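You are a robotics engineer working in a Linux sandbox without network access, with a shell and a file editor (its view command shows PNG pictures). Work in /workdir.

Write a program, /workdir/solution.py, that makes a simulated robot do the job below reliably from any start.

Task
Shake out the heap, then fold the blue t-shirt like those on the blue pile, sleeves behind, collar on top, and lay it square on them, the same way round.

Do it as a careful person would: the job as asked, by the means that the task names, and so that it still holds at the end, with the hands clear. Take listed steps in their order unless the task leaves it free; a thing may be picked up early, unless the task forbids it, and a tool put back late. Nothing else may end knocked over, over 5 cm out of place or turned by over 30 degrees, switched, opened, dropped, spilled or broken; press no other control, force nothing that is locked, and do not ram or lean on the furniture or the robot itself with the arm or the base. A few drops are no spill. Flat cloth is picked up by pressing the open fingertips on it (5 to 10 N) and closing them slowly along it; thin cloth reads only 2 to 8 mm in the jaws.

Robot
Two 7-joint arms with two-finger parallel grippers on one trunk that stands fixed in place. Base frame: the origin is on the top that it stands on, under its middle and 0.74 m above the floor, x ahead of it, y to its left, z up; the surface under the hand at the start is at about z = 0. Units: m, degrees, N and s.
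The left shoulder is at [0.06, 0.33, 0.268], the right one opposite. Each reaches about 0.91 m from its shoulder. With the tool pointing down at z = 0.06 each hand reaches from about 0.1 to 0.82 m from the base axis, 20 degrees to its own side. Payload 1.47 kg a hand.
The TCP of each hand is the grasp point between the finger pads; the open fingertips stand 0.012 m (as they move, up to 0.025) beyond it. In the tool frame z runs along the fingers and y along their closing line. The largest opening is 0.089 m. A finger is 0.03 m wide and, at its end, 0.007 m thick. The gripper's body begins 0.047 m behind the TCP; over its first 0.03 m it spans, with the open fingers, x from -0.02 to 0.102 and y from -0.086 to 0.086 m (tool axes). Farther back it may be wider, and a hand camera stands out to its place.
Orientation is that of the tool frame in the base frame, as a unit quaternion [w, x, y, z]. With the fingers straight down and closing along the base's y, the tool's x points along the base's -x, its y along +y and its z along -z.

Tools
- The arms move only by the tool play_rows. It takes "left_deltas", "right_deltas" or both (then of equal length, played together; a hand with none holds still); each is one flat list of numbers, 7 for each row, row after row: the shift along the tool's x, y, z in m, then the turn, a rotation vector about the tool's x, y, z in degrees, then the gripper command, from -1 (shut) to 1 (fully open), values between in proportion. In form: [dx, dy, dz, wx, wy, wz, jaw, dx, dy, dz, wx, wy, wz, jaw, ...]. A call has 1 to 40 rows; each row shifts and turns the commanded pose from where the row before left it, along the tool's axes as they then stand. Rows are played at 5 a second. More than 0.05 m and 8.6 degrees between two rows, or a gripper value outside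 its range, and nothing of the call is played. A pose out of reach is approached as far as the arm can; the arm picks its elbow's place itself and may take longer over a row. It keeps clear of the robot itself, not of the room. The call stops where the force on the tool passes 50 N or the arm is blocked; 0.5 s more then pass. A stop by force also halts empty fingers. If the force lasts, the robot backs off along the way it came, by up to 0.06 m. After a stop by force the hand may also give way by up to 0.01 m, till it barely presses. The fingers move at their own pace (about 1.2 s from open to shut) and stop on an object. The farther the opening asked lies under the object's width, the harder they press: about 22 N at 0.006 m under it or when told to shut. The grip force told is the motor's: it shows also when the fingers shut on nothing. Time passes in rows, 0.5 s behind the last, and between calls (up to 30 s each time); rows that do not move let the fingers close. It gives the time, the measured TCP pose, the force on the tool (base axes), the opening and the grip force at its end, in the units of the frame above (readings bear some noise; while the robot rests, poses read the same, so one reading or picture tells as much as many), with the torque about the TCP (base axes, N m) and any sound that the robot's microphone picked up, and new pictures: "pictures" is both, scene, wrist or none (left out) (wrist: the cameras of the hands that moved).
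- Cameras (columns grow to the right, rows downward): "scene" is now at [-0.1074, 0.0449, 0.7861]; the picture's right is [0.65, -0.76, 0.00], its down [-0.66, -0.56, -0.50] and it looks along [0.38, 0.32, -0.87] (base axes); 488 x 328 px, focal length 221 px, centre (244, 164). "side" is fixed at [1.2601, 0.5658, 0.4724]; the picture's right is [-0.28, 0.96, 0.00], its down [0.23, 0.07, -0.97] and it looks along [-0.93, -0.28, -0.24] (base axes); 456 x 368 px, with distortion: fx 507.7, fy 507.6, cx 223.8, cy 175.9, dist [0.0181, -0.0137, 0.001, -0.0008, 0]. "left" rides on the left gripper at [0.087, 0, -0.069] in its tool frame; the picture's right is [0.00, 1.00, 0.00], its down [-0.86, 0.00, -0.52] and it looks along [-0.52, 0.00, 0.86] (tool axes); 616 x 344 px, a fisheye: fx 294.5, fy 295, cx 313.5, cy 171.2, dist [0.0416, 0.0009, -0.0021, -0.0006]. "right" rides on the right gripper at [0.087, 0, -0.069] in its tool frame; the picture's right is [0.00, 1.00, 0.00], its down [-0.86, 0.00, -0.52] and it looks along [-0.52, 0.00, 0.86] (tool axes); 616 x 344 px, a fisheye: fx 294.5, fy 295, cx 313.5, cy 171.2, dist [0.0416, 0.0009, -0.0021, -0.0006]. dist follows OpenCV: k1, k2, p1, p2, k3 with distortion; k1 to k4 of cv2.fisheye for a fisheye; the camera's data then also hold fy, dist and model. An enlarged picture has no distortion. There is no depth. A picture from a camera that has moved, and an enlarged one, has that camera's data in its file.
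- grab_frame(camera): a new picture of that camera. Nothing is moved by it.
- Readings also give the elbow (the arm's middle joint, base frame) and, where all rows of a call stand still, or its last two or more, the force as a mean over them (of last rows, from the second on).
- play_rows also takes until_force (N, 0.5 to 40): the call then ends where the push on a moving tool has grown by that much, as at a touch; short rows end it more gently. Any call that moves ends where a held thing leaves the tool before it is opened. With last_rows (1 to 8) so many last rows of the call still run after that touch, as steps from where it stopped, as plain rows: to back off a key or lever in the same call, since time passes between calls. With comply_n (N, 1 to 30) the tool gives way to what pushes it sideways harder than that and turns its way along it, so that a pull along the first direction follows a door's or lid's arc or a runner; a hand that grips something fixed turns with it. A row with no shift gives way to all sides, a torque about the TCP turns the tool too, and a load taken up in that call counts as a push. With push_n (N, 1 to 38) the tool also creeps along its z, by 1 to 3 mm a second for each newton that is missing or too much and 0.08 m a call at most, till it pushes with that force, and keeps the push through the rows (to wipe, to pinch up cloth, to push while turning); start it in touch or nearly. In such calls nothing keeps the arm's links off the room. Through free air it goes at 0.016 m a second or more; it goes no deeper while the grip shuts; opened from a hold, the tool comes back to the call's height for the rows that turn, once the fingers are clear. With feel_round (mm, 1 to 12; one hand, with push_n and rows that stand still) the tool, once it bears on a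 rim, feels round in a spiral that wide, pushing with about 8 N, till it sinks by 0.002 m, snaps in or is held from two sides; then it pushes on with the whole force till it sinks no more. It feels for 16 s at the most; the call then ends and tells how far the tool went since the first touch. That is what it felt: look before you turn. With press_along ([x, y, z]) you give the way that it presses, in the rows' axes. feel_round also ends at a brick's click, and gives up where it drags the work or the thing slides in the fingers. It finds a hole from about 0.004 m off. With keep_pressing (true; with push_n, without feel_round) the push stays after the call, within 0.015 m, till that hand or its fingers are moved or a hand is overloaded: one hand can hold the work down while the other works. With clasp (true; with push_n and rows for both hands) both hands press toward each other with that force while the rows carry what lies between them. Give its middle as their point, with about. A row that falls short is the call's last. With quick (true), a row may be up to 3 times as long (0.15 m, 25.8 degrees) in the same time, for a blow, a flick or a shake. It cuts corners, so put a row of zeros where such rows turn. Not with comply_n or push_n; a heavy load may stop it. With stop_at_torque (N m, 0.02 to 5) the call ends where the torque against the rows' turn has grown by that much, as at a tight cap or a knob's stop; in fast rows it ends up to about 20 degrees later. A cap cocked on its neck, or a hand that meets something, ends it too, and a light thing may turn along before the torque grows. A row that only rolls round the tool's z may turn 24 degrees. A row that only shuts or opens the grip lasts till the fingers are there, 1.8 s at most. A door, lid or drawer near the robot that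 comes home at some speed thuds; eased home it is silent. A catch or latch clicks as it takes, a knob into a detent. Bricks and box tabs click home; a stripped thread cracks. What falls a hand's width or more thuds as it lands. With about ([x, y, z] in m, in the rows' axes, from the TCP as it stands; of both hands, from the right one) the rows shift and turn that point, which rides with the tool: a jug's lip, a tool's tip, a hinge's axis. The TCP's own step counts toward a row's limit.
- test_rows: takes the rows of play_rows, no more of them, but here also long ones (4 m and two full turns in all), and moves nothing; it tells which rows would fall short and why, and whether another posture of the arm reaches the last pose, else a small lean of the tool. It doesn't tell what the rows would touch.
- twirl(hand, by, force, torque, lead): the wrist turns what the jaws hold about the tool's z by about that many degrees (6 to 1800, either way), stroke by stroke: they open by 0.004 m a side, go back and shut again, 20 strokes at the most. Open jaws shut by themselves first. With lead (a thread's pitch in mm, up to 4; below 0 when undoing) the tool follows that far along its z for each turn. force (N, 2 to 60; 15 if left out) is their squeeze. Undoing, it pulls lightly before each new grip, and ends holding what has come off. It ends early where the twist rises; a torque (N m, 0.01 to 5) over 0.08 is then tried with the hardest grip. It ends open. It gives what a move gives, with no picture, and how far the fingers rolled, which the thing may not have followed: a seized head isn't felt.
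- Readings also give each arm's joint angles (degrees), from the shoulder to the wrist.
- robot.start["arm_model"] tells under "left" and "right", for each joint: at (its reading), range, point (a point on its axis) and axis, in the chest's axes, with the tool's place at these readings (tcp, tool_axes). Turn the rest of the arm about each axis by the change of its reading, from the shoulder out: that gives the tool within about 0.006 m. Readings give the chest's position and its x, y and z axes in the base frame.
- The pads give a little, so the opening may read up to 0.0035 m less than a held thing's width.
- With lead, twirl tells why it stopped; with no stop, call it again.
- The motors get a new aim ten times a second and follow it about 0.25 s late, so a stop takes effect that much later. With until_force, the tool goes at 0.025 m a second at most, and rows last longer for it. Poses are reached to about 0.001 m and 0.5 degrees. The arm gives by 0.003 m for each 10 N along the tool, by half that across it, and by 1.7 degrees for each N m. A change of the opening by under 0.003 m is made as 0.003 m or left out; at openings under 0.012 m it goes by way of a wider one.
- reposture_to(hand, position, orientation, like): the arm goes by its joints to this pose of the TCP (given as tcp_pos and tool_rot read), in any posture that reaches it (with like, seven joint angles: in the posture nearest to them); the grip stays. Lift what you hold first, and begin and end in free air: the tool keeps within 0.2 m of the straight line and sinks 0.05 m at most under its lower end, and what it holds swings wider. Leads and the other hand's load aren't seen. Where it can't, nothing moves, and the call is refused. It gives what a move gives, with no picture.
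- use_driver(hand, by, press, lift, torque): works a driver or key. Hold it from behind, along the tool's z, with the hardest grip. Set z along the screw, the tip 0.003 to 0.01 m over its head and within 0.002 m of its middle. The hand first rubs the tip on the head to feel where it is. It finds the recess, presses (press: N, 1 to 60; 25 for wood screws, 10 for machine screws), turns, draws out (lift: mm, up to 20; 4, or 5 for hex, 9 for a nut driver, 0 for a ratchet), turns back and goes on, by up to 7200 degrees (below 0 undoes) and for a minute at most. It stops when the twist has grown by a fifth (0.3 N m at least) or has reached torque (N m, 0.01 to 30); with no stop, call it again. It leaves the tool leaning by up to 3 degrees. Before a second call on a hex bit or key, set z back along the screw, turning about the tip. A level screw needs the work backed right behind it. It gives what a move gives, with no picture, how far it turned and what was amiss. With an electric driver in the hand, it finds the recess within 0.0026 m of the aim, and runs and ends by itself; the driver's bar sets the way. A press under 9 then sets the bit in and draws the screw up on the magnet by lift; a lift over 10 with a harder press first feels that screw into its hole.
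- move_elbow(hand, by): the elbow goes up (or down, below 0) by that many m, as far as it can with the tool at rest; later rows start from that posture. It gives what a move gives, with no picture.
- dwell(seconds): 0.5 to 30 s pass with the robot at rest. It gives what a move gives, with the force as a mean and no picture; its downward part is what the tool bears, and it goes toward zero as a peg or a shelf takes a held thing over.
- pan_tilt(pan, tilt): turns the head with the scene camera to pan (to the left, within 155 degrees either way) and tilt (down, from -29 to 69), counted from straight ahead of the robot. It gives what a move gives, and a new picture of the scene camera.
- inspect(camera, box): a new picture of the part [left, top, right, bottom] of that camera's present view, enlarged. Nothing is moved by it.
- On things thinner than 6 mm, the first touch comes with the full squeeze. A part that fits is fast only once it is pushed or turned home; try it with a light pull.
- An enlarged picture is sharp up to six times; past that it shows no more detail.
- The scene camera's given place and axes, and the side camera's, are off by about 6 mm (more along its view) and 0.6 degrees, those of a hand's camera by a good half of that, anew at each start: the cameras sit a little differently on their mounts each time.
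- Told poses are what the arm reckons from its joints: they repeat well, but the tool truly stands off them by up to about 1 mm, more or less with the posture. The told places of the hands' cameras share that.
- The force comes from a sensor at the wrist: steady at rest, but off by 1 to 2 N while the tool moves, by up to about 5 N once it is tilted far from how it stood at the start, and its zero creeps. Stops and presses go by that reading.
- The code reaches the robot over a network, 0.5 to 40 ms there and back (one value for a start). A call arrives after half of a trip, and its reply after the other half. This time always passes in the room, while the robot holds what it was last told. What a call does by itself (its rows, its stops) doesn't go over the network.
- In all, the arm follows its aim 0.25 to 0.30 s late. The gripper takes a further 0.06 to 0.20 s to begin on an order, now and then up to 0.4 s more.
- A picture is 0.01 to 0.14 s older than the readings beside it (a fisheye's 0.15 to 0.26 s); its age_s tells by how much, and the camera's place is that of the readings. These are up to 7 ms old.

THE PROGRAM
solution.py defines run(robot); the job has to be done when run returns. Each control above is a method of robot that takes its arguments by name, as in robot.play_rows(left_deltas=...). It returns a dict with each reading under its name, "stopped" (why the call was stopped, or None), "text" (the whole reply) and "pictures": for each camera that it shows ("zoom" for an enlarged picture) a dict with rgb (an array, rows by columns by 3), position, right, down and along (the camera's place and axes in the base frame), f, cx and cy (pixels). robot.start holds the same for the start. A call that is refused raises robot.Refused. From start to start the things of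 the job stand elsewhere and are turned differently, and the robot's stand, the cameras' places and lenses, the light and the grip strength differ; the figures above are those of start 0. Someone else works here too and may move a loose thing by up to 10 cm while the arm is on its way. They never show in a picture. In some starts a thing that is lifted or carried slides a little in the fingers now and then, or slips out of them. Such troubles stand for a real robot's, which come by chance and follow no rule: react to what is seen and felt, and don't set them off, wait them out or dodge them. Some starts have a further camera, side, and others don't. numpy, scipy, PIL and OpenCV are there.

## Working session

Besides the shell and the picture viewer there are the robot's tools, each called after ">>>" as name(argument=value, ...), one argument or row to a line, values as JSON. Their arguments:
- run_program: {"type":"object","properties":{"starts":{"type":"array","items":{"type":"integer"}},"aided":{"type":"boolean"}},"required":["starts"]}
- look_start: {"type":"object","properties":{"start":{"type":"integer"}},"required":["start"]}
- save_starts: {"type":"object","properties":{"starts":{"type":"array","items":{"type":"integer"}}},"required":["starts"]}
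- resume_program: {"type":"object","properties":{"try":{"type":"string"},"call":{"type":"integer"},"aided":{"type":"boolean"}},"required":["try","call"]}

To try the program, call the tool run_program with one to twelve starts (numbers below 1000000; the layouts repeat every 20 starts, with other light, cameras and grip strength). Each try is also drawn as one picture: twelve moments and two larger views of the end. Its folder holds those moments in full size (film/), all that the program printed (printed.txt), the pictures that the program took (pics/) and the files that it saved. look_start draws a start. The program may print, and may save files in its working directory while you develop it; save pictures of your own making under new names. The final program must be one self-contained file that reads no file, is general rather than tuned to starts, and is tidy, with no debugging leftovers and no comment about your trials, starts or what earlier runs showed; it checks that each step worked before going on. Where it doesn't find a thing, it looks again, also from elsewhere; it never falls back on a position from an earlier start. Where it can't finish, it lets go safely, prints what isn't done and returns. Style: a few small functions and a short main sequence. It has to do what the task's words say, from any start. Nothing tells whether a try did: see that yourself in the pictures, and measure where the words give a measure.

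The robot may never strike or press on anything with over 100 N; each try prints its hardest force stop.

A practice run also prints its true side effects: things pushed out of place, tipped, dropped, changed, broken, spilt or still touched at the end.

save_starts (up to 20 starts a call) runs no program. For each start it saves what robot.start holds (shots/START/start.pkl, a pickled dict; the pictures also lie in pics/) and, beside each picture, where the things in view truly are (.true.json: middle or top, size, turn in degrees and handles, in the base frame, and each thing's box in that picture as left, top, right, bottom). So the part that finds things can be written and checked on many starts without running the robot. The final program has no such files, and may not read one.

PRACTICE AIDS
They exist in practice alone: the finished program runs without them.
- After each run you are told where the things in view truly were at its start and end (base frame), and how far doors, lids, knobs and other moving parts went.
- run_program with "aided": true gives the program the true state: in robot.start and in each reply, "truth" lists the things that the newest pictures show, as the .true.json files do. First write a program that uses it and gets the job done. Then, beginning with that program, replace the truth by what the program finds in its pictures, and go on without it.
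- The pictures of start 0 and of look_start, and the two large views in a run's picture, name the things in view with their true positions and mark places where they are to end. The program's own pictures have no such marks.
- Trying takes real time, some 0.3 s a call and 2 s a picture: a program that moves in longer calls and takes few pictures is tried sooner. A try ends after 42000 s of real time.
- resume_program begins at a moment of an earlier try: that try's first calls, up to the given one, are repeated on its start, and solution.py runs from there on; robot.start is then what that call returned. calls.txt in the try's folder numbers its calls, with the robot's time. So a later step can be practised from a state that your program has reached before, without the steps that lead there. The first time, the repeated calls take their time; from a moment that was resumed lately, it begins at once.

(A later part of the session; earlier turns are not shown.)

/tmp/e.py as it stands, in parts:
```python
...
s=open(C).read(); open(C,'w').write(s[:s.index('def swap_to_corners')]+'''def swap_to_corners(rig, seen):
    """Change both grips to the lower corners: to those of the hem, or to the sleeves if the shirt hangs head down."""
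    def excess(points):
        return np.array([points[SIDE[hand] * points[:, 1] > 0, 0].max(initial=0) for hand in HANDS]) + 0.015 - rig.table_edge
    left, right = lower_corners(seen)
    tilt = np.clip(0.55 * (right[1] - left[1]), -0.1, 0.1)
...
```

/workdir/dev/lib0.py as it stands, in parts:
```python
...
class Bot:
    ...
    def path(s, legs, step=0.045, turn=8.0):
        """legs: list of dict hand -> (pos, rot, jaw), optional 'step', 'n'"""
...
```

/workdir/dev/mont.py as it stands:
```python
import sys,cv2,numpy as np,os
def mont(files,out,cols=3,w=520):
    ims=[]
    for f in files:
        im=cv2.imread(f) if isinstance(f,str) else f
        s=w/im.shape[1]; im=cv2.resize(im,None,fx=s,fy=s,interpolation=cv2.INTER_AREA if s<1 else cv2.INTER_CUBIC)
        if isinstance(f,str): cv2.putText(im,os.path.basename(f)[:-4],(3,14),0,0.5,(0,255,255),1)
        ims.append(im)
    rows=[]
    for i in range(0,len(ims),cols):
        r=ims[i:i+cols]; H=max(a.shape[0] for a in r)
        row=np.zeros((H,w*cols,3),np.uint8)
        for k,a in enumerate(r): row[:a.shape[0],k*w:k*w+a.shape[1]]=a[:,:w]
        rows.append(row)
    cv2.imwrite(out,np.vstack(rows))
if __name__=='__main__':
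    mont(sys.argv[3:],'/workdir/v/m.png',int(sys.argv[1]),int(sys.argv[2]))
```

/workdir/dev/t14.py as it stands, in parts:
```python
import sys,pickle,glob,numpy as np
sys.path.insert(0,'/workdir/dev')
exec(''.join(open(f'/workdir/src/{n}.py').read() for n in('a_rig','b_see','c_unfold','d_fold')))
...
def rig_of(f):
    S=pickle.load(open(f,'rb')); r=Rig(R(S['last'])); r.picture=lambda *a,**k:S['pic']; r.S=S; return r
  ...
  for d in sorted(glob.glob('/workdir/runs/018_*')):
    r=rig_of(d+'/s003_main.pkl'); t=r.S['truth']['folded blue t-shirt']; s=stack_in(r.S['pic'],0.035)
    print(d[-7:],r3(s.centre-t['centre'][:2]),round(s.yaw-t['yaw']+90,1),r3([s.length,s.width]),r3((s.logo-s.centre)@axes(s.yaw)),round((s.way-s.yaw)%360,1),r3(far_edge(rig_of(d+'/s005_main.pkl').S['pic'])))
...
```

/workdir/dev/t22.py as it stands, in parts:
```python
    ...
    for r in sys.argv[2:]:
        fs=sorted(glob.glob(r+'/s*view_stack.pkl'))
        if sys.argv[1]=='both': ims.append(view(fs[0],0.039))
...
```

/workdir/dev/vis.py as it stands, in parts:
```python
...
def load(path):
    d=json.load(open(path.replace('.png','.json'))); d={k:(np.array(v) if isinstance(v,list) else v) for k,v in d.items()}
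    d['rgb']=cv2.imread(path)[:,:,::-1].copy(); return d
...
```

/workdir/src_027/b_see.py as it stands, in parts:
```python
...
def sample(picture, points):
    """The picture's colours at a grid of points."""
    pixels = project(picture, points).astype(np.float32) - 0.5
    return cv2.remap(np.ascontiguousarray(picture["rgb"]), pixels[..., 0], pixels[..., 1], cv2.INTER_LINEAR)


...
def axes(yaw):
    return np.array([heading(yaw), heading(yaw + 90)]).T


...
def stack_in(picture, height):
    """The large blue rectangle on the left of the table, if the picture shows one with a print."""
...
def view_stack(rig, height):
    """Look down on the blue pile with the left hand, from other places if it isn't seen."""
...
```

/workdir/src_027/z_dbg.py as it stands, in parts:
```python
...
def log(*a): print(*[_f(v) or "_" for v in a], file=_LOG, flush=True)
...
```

```bash
cd /workdir; python dev/t40.py runs/02[5-8]_*; python dev/t22.py last runs/026_* runs/027_start30[0278] runs/027_start313 runs/025_start21[04]
```

```text
025/208    11  16  26 top  32 true  22 | hang   4 true  20 | pile   2  14  23  29 | logo -158 len  365 neck -176
025/212     3   7   9 top   3 true   1 | hang  -4 true  -1 | pile   7  10   9   3 | logo -135 len  361 neck -154
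025/213     5   6   2 top  -2 true  -3 | hang -16 true -22 | pile  14   0 -20 -30 | logo -140 len  356 neck -175
025/214     7  -1  -4 top  -7 true  -6 | hang -26 true -16 | pile   9  -3 -43  -8 | logo -143 len  370 neck -151
025/215    11  10   9 top  -1 true   2 | hang  -8 true  -2 | pile   7   1 -13  -5 | logo -146 len  363 neck -169
025/218     8   7  -2 top   3 true   4 | hang -36 true  -5 | pile  10   2  -2   3 | logo -161 len  358 neck -181
026/203     6  13  22 top  -0 true  -2 | hang  -2 true  -8 | pile   8   8   1  -3 | logo -134 len  375 neck -160
026/205     3  -1   0 top  -4 true  -4 | hang -16 true  -8 | pile   3   0 -13   3 | logo -134 len  352 neck -157
026/210    -3  -2  -1 top -40 true -10 | hang -20 true -13 | pile   6  -5  -8 -15 | logo -145 len  345 neck -184
026/211     1  -8 -15 top -20 true -20 | hang -24 true -19 | pile   7  -3 -11  -5 | logo -134 len  359 neck -167
026/216     1  -4 -10 top  -9 true  -9 | hang -16 true  -4 | pile  -3  -1   4  -0 | logo -138 len  358 neck -181
026/219     7   0   0 top  -4 true  -5 | hang -16 true -18 | pile  11   2  -7  -3 | logo -150 len  356 neck -169
027/300     2   0  -3 top  -7 true  -6 | hang -22 true  -2 | pile  11   3   2  -2 | logo -128 len  357 neck -153
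027/302     3  -2   2 top -13 true -14 | hang -16 true -22 | pile  12   7   1  -5 | logo -148 len  354 neck -177
027/307     1  -7  -9 top -29 true -32 | hang -12 true -27 | pile   8  -4  -6 -19 | logo -145 len  356 neck -169
027/308     0  -3  -4 top   5 true   4 | hang  -2 true  -7 | pile  12   7   3   3 | logo -137 len  354 neck -154
027/313     4   8  16 top  13 true  12 | hang   0 true  12 | pile   5   7  16  20 | logo -145 len  361 neck -156
028/401    12  34  51 top  50 true  46 | hang  18 true  30 | pile  15  19  -1  30 | logo -152 len  366 neck -163
028/403    36  89  45 top  94 true -34 | hang  -4 true -23 | pile  16   7 -17 -42 | logo -155 len  385 neck -152
028/406    12  36  55 top  38 true  40 | hang  12 true  23 | pile  12   6  -5 -10 | logo -153 len  361 neck -167
028/409     0  -5  -5 top   1 true   2 | hang  -0 true  22 | pile  -6  10  25  41 | logo -150 len  360 neck -157
028/411     3   7  12 top   5 true   4 | hang  -8 true  -1 | pile   0   7  14  15 | logo -129 len  348 neck -156
028/419     3   1  -0 top  -0 true   2 | hang  -2 true  -8 | pile  20   5  -9  -8 | logo -127 len  351 neck -152
neck y vs [0.05 0.   0.6  0.37 0.78] shoulders [0.09 0.07 0.32 0.42 0.58] x [0.43 0.3 ]
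[   6.    9.    9.    5.   -0.   -9.   -4.    8.    4.   -2.   -0. -143.
  360. -164.] [ 8. 20. 19. 27. 18. 12. 16.  6.  6. 14. 18.  9.  9. 11.]
```

View /workdir/v/m.png

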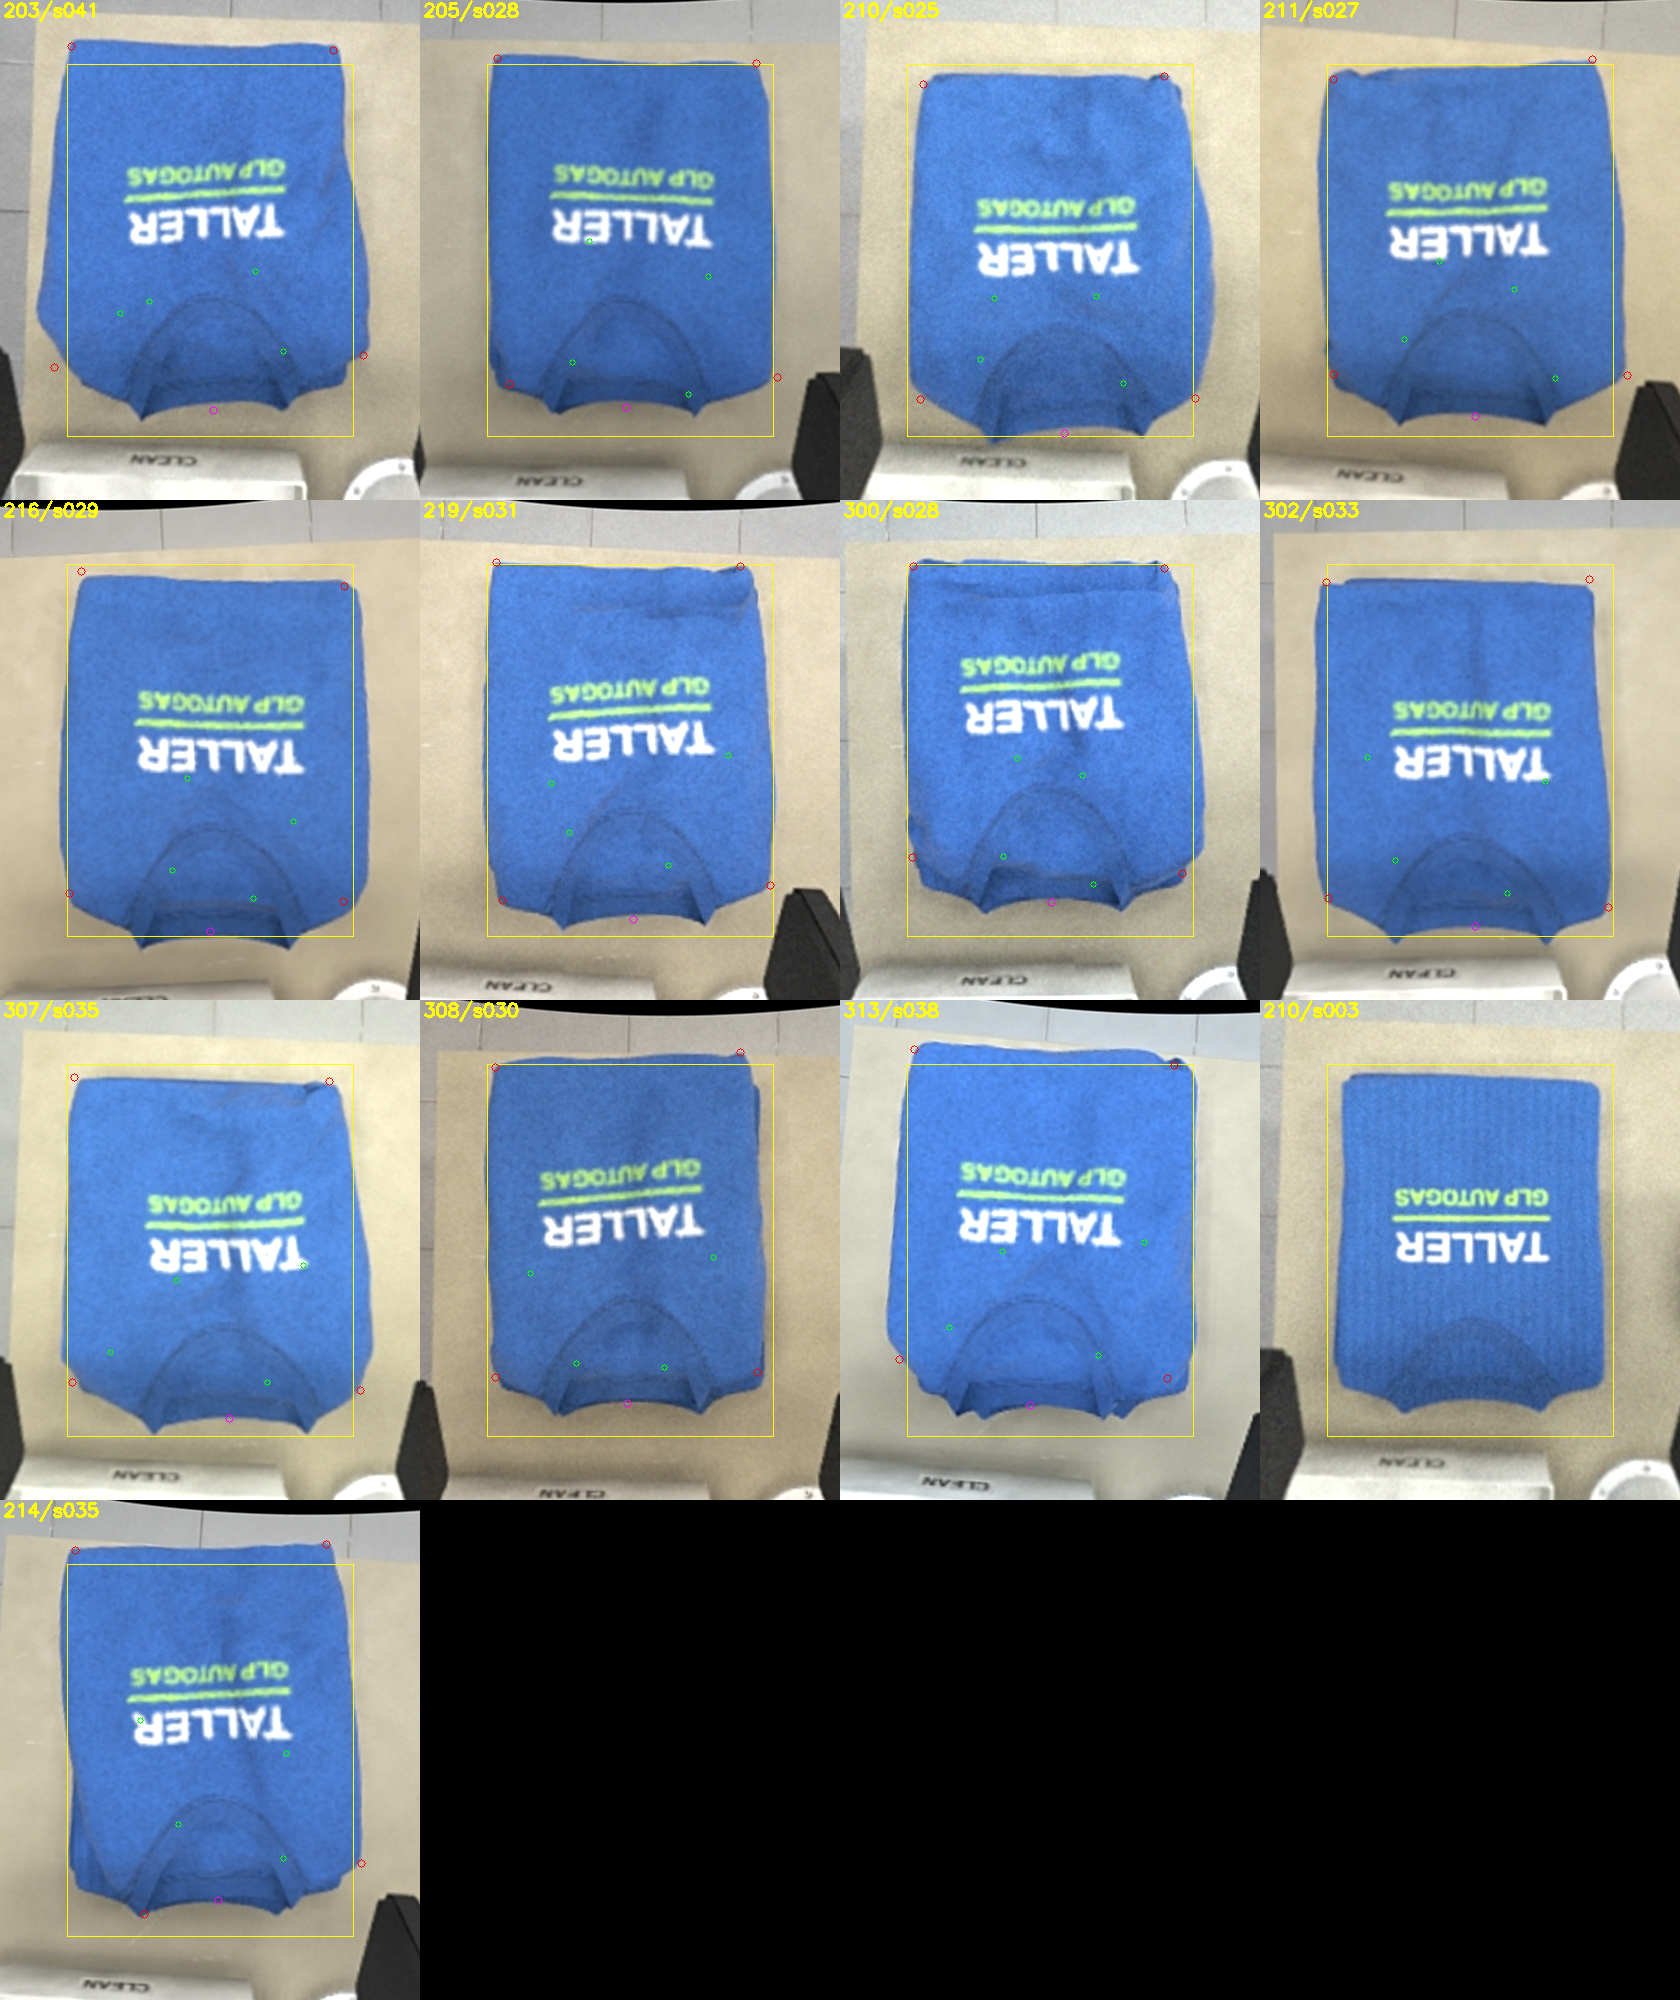

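```bash
cd /workdir; cp -r src src_028; cat > dev/t43.py <<'E'
"""wrinkle maps"""
import sys,glob,re; sys.path.insert(0,'/workdir/dev')
from t14 import *
from mont import mont
ims=[]
def wr(pic,pile):
    local=np.stack(np.mgrid[0.22:0.03:-0.002,0.16:-0.16:-0.002],-1)
    col=sample(pic,np.insert(pile.centre+local@axes(pile.yaw).T,2,0.06,axis=-1))
    b=np.log(col[...,2]+1.0)
    d=ndimage.gaussian_filter(b,(3.5,3))-ndimage.gaussian_filter(b,(1,3))
    return local,col,d
for f in sys.argv[1:]:
    r=f.rsplit('/',1)[0] if f.endswith('pkl') else f
    vs=sorted(glob.glob(r+'/s*view_stack.pkl'))
    if len(vs)<3: continue
    if not f.endswith('pkl'): f=vs[-1]
    pile=stack_in(rig_of(vs[0]).S['pic'],0.035)
    local,col,d=wr(rig_of(f).S['pic'],pile)
    zone=(local[...,0]>0.095)&(local[...,0]<0.158)
    v=[d[zone&(abs(local[...,1]-s*0.06)<0.05)].max() for s in(1,-1)]
    a=cv2.resize(np.clip(col[...,::-1]*1.3,0,255).astype(np.uint8),None,fx=2,fy=2); m=cv2.resize(cv2.applyColorMap(np.clip(d/0.1*255,0,255).astype(np.uint8),cv2.COLORMAP_JET),None,fx=2,fy=2)
    im=np.vstack([a,m]); cv2.putText(im,f.split('start')[1][:8]+' %.0f %.0f'%(v[0]*1000,v[1]*1000),(3,18),0,0.7,(0,0,255),2); ims.append(im)
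mont(ims,'/workdir/v/m.png',6,320)
E
python dev/t43.py runs/025_* runs/026_* runs/027_* runs/028_* $(for r in 401 406 409 411 419; do ls runs/028_start$r/s*_scan.pkl | sed -n '1p'; done)
```

```text
(no output)
```

View /workdir/v/m.png

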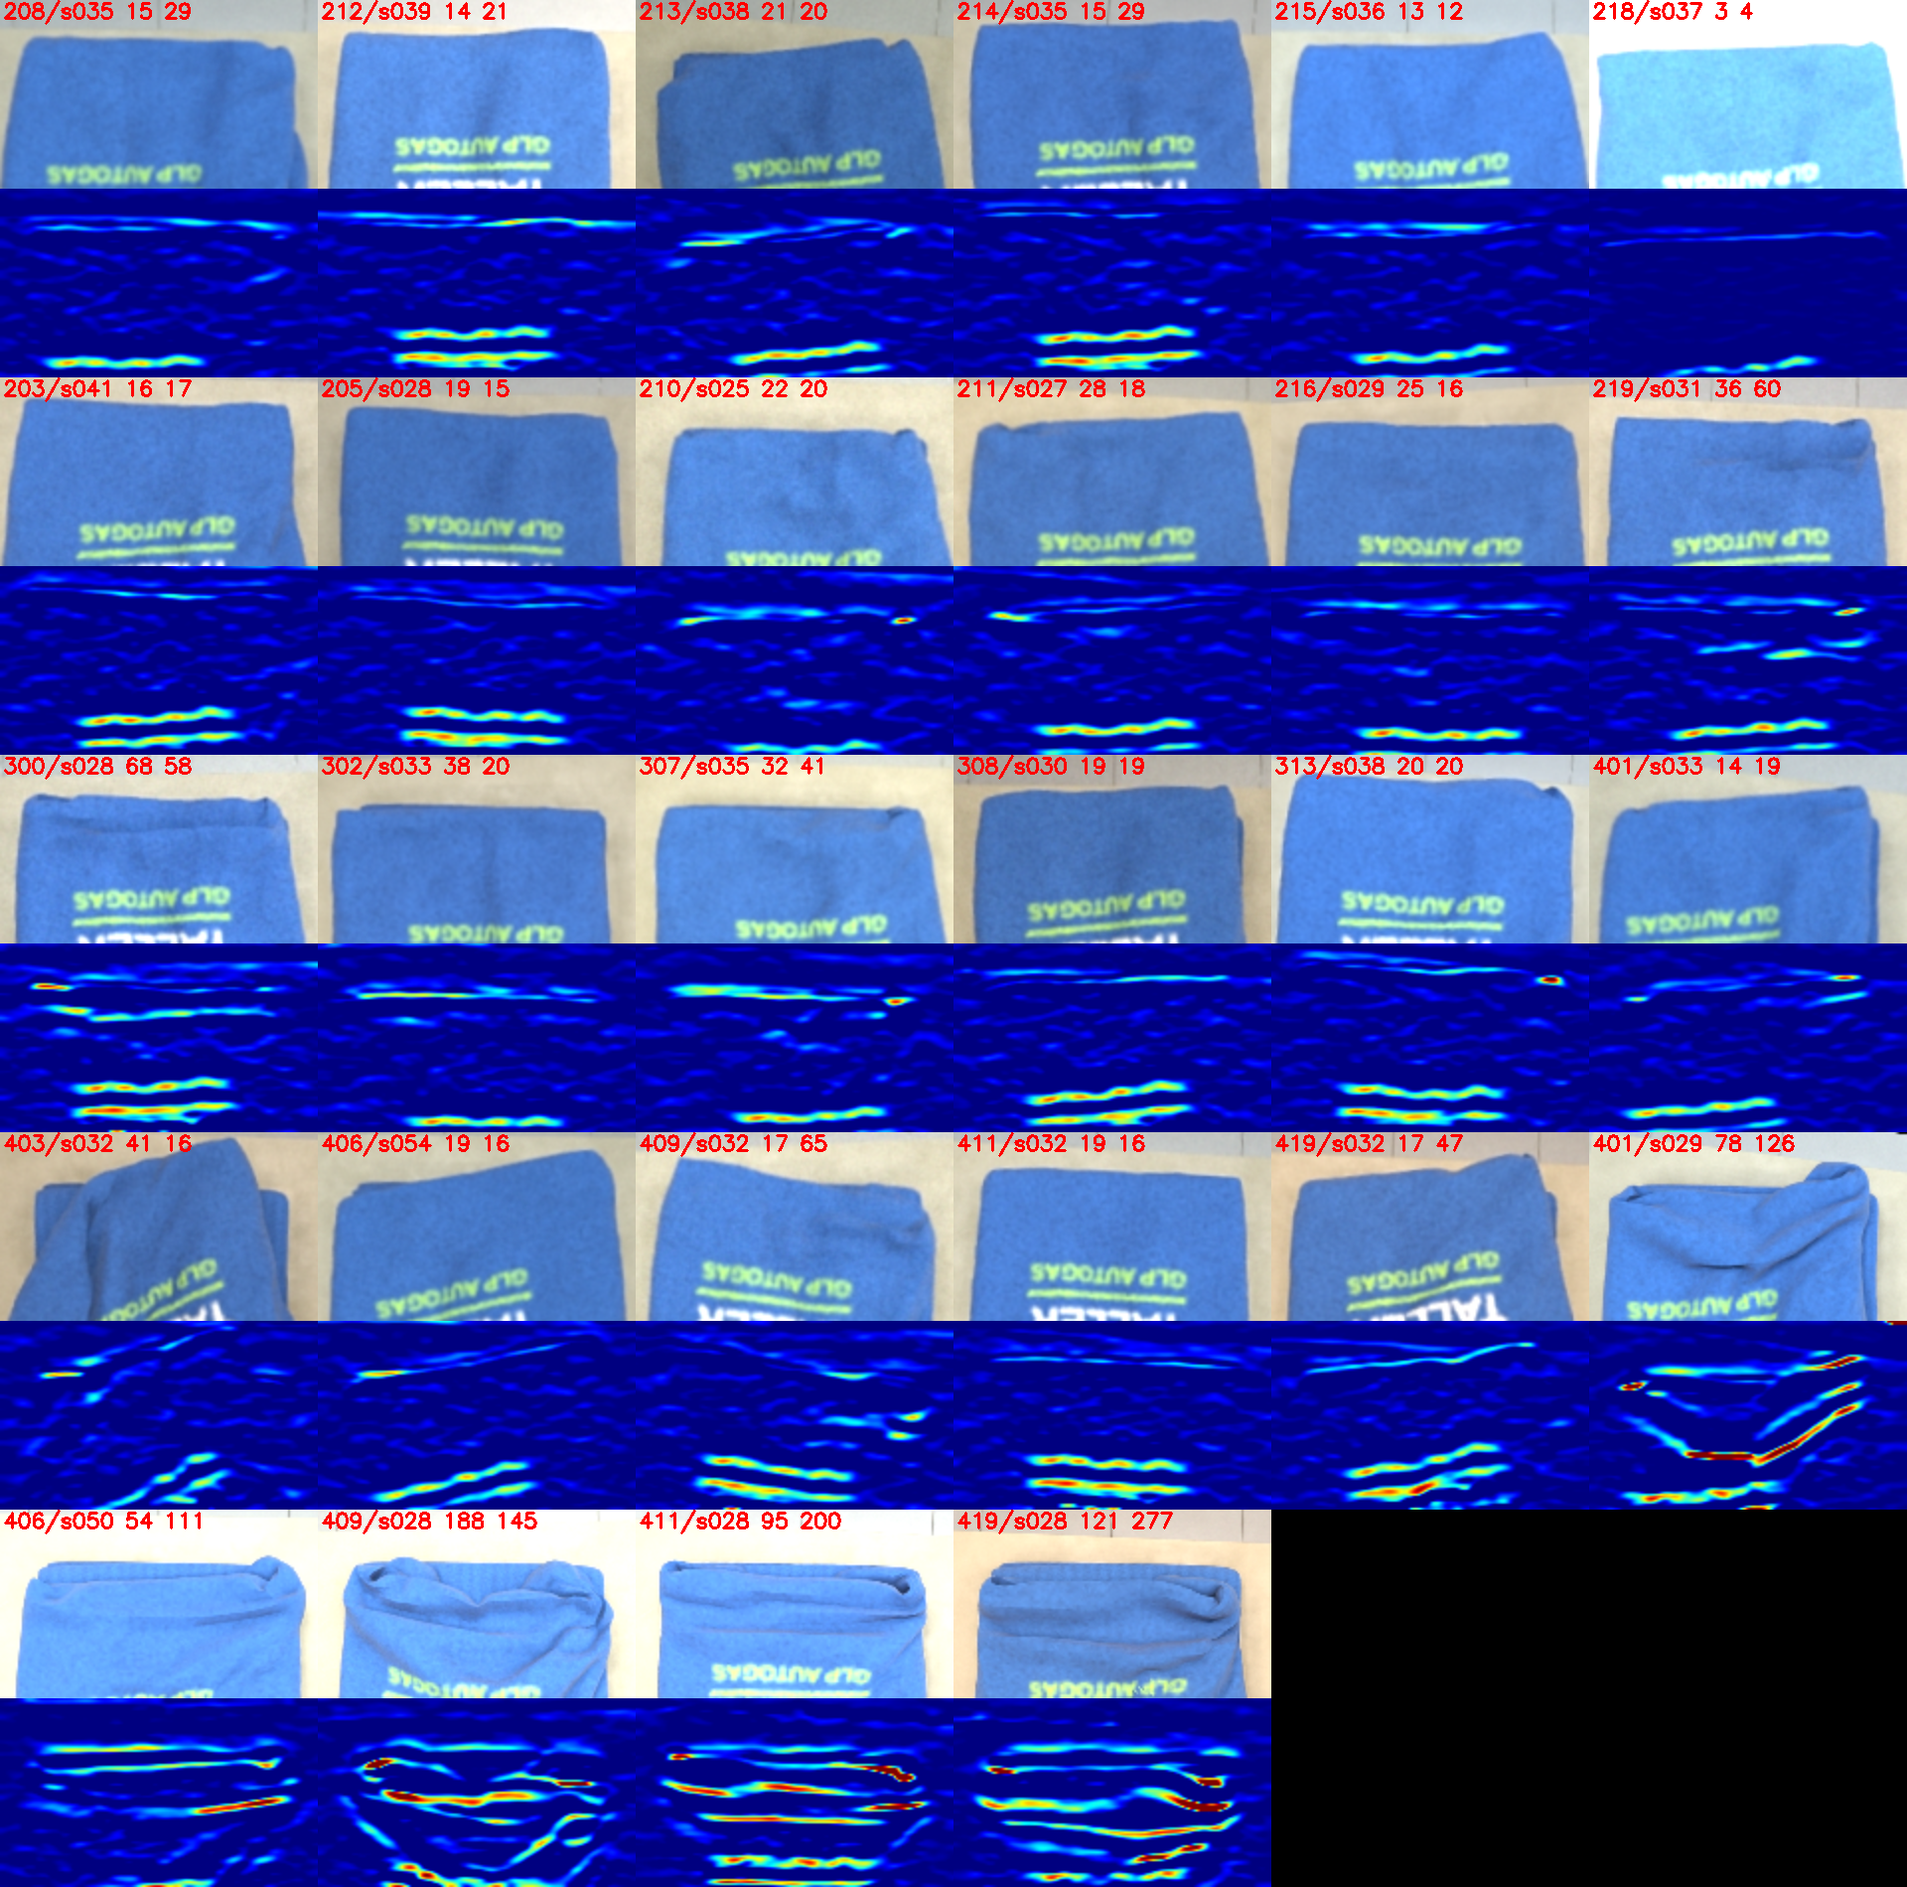

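```bash
cd /workdir; cat > dev/t44.py <<'E'
import sys,glob; sys.path.insert(0,'/workdir/dev')
from t14 import *
R=[]
for r in sys.argv[1:]:
    vs=sorted(glob.glob(r+'/s*view_stack.pkl'))
    if len(vs)<3: continue
    pile=stack_in(rig_of(vs[0]).S['pic'],0.035); fs=sorted(glob.glob(r+'/s*_scan.pkl'))
    for f in ([fs[0]] if len(fs)==4 else [])+[vs[-1]]:
        S=rig_of(f).S; T=S['truth']; s,p=T['blue t-shirt'],T['folded blue t-shirt']; loc=lambda q:(np.array(q[:2])-p['centre'][:2])@axes(p['yaw']-90)
        now=stack_in(S['pic'],0.057)
        if not now: continue
        C=sorted([loc(q).tolist() for q in s['corners']]); C=np.array(sorted(C[:2],key=lambda c:-c[1])+sorted(C[2:],key=lambda c:-c[1]))
        off=(now.logo-pile.logo)@axes(pile.yaw); turn=(now.way-pile.way+180)%360-180
        I=lambda v:'%5.0f'*len(v)%tuple(1000*np.array(v))
        print(f[5:-4].replace('_start','/')[:17].ljust(17),'neck',I(loc(s['neck'])),'sh',I(C[:2].ravel()),'fold',I(C[2:].ravel()),'logo',I(off),'%5.1f'%turn,'pred',I([off[1]-0.19*np.radians(turn)]),'pile',I(loc(pile.centre)),I([pile.length,pile.width]))
        R.append([loc(s['neck'])[1],off[1],np.radians(turn),1])
R=np.array(R); c=np.linalg.lstsq(R[:,1:],R[:,0],rcond=None)[0]; print(c,(R[:,1:]@c-R[:,0]).std())
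E
python dev/t44.py runs/02[5-8]_*
```

```text
025/208/s035_view neck  -176   29 sh  -156  148 -145 -102 fold   192  132  176 -127 logo    -5   38   3.4 pred    27 pile     4   -1   351  281
025/212/s039_view neck  -154    3 sh  -117  155 -117 -138 fold   196  137  191 -124 logo    26    7   0.9 pred     4 pile     2    1   344  275
025/213/s038_view neck  -175  -30 sh  -144  113 -126 -153 fold   134  144  185 -116 logo     7  -14  10.1 pred   -47 pile     1    4   346  277
025/214/s035_view neck  -151   -8 sh  -165   66 -114 -151 fold   200  134  205 -117 logo    22   -2   1.8 pred    -7 pile     4    4   352  282
025/215/s036_view neck  -169   -5 sh  -151  129 -123 -154 fold   172  136  181 -122 logo     2    2   4.6 pred   -13 pile     2   -1   351  283
025/218/s037_view neck  -181    3 sh  -159  136 -144 -140 fold   170  156  177 -135 logo   -11   10 -18.8 pred    72 pile    -1   -1   354  281
026/203/s041_view neck  -160   -3 sh  -118  155 -105 -153 fold   204  139  200 -123 logo    20    3   0.3 pred     2 pile    10    1   353  281
026/205/s028_view neck  -157    3 sh  -134  121 -127 -147 fold   191  132  186 -127 logo    21   -3  -1.8 pred     3 pile     3    4   348  278
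026/210/s025_view neck  -184  -15 sh  -150  129 -148 -146 fold   166  126  173 -114 logo   -11   -7   2.1 pred   -14 pile     6    2   350  279
026/211/s027_view neck  -167   -5 sh  -125  136 -125 -158 fold   171  136  191 -123 logo     8   -2   3.6 pred   -14 pile     3    7   349  280
026/216/s029_view neck  -181   -0 sh  -144  141 -151 -133 fold   179  129  163 -135 logo    -0   -7   1.2 pred   -11 pile    -4   -0   357  287
026/219/s031_view neck  -169   -3 sh  -151  127 -136 -140 fold   187  133  183 -111 logo     6   -2   3.5 pred   -13 pile     4    3   351  282
027/300/s028_view neck  -153   -2 sh  -107  137 -124 -132 fold   184  136  181 -115 logo    28    9   1.9 pred     3 pile     9    1   350  279
027/302/s033_view neck  -177   -5 sh  -148  141 -158 -139 fold   168  144  170 -119 logo    -9   -7  -1.3 pred    -3 pile    -0    7   352  281
027/307/s035_view neck  -169  -19 sh  -132  138 -140 -150 fold   173  135  169 -120 logo    -3  -16   5.3 pred   -34 pile     0    2   352  281
027/308/s030_view neck  -154    3 sh  -128  134 -122 -128 fold   182  135  197 -110 logo    21    7   4.3 pred    -7 pile     6    3   350  280
027/313/s038_view neck  -156   20 sh  -109  150 -129 -117 fold   201  135  185 -125 logo    22   14  -5.2 pred    31 pile     3   -1   357  287
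028/401/s029_scan neck  -165   28 sh  -185  106 -120 -111 fold   157  139  194 -101 logo    -3   51   3.6 pred    39 pile     3    5   349  279
028/401/s033_view neck  -163   30 sh  -182  108 -118 -110 fold   171  137  200 -107 logo     6   50   4.8 pred    34 pile     3    5   349  279
028/403/s028_scan neck  -162  -35 sh  -192  121 -154 -115 fold   158   80  194  -82 logo   -20    2   9.4 pred   -29 pile     9    4   349  278
028/403/s032_view neck  -152  -42 sh  -188  121  -84 -154 fold   141  106  222  -75 logo     7    0  12.2 pred   -40 pile     9    4   349  278
028/406/s050_scan neck  -188    9 sh  -155  145 -151 -120 fold   154  127  162 -136 logo   -23   30   4.8 pred    14 pile    -3    1   349  279
028/406/s054_view neck  -167  -10 sh  -152  142 -100 -151 fold   156  146  206 -123 logo    10   25  10.5 pred   -10 pile    -3    1   349  279
028/409/s028_scan neck  -165   31 sh  -167  113 -138  -97 fold   165  117  157 -112 logo    -5   20 -13.6 pred    65 pile    -2    3   351  281
028/409/s032_view neck  -157   41 sh  -153  120 -148  -70 fold   201  118  146 -131 logo    23   23  -8.1 pred    50 pile    -2    3   351  281
028/411/s028_scan neck  -163    7 sh  -125  148 -143 -125 fold   165  130  153 -121 logo     7   10  -3.9 pred    23 pile     5    2   346  277
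028/411/s032_view neck  -156   15 sh  -116  152 -140 -125 fold   190  129  180 -129 logo    28    9  -2.1 pred    16 pile     5    2   346  277
028/419/s028_scan neck  -169    9 sh  -142  142 -134 -146 fold   151  121  143 -111 logo   -10    9   0.4 pred     8 pile     0    6   347  278
028/419/s032_view neck  -152   -8 sh  -127  135 -113 -153 fold   175  135  207  -96 logo    30    7   9.6 pred   -25 pile     0    6   347  278
[ 0.77162954 -0.08404003 -0.00356878] 0.009314280655227582
```

```bash
cd /workdir; cat dev/ed.py; cat dev/t16.py | head -80; python - <<'E'
import pickle,glob
S=pickle.load(open(sorted(glob.glob('runs/028_start406/s*pkl'))[-1],'rb'))
for k,v in S['truth'].items(): print(k,{a:b for a,b in v.items() if a in('centre','size','yaw','top_z')})
E
```

```text
def sub(f,a,b):
    s=open(f).read(); assert s.count(a)==1,(f,a,s.count(a)); open(f,'w').write(s.replace(a,b))
def between(f,a,b,new):
    s=open(f).read(); i=s.index(a); j=s.index(b,i); open(f,'w').write(s[:i]+new+s[j:])
A,B,C,D=('/workdir/src/%s.py'%n for n in('a_rig','b_see','c_unfold','d_fold'))
import sys,pickle,os,glob,numpy as np,cv2
sys.path.insert(0,'/workdir/dev'); import mock, t17
os.chdir('/tmp')
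G={}; exec(open('/workdir/solution.py').read(),G); S=pickle.load(open('/workdir/shots/0/start.pkl','rb'))
F=lambda p:glob.glob('/workdir/runs/'+p+'*')[0]; L=lambda p:pickle.load(open(F(p),'rb'))['pic']
PILE=np.array(eval(sys.argv[1])) if len(sys.argv)>1 else None
tri=lambda x,y:[(x,y),(0.25,y+0.2),(0.25,y-0.2)]; body=[(0.56,0.235),(0.56,-0.23),(0.2,-0.23),(0.2,0.235)]
top=lambda c,n:[(n,0.23),(c-0.25,0.23),(c-0.14,0.3),(c,0.07),(c-0.025,0),(c,-0.07),(c-0.14,-0.3),(c-0.25,-0.23),(n,-0.23)]
seq=iter(['018_start0/s002','018_start0/s005','018_start0/s003','007_start0/s001',[(0.39,0.0),(0.3,-0.25),(0.5,-0.25)],
 [(0.3,0.1),(0.55,0.3),(0.55,-0.2)],[(0.3,-0.05),(0.55,0.2),(0.55,-0.2)],body,body,top(0.64,0.2),top(0.595,0.2),top(0.595,0.215),
 '023_start108/s019','023_start108/s020','023_start108/s020','023_start108/s021','023_start108/s021','023_start108/s021','018_start0/s003','023_start108/s023','018_start0/s003']+['018_start0/s003']*50)
def pics(m):
    k=next(seq); return L(k) if isinstance(k,str) else mock.synth([k],L('014_start0/s006'))
hs=iter([('019_start40/s005',['right']),*[('019_start'+k,['left','right']) for k in('40/s007','40/s009',os.environ.get('TOP','40/s011'),'44/s011')]]+[('023_start104/s024',['left','right']),('019_start40/s005',['right'])])
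h0=G['hanging']
def hanging(rig,hands):
    f,hands=next(hs); r=t17.rig_of(F(f)); r.pile=t17.pile; r.table_edge=0.6; return h0(r,hands)
G['hanging']=hanging
NS=iter([0.76,0.45,float(os.environ.get('SP',0.52)),0.45])
class M(mock.Mock):
    def pan_tilt(s,pan,tilt): return s.out(pictures={'scene':L('018_start0/s001')})
    def play_rows(s,**k):
        f=sys._getframe(1); names=[]
        while f: names.append(f.f_code.co_name); f=f.f_back
        import io,contextlib; b=io.StringIO()
        stop=None
        if 'until_force' in k: NS0=[max(1,int((next(NS)-(s.p['left'][1]-s.p['right'][1]-0.033))/0.01))]; k={**k,'left_deltas':k['left_deltas'][:7*NS0[0]],'right_deltas':k['right_deltas'][:7*NS0[0]]}; stop='as much as was asked'
        with contextlib.redirect_stdout(b): o=super().play_rows(**k)
        if b.getvalue(): print([n for n in names if n not in('call','move','carry','<module>','run','fold_and_stack','play_rows')][:2],b.getvalue().strip())
        return dict(o,stopped=stop)
G['seen_tip']=lambda rig,p,h:rig.tip(h)
if PILE is not None:
    s0=G['stack_in']; G['stack_in']=lambda p,h:(lambda s:s._replace(centre=PILE[:2],yaw=PILE[2],points=s.points+PILE[:2]-s.centre))(s0(p,h))
def confirm(f,o):
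    if not f: print('   CONFIRM FAILED',o)
G['confirm']=confirm
m=M(S,pics); G['run'](m); print(m.t,m.n); print(''.join(l[:200].rstrip()+'\n' for l in open('log.txt') if not l.startswith(('  snap','pinch','  force','  short spread'))))
blue t-shirt {'centre': [0.371, 0.499, 0.05], 'top_z': 0.073}
folded blue t-shirt {'centre': [0.354, 0.493, 0.029], 'size': [0.286, 0.372, 0.02], 'yaw': 91.0}
green shorts {'centre': [0.395, -0.564, 0.04], 'top_z': 0.055}
folded green shorts {'centre': [0.391, -0.535, 0.008], 'size': [0.317, 0.278, 0.016], 'yaw': 89.0}
laundry tub {'centre': [0.015, 0.585, 0.03], 'size': [0.29, 0.22, 0.06], 'yaw': 90.0}
```

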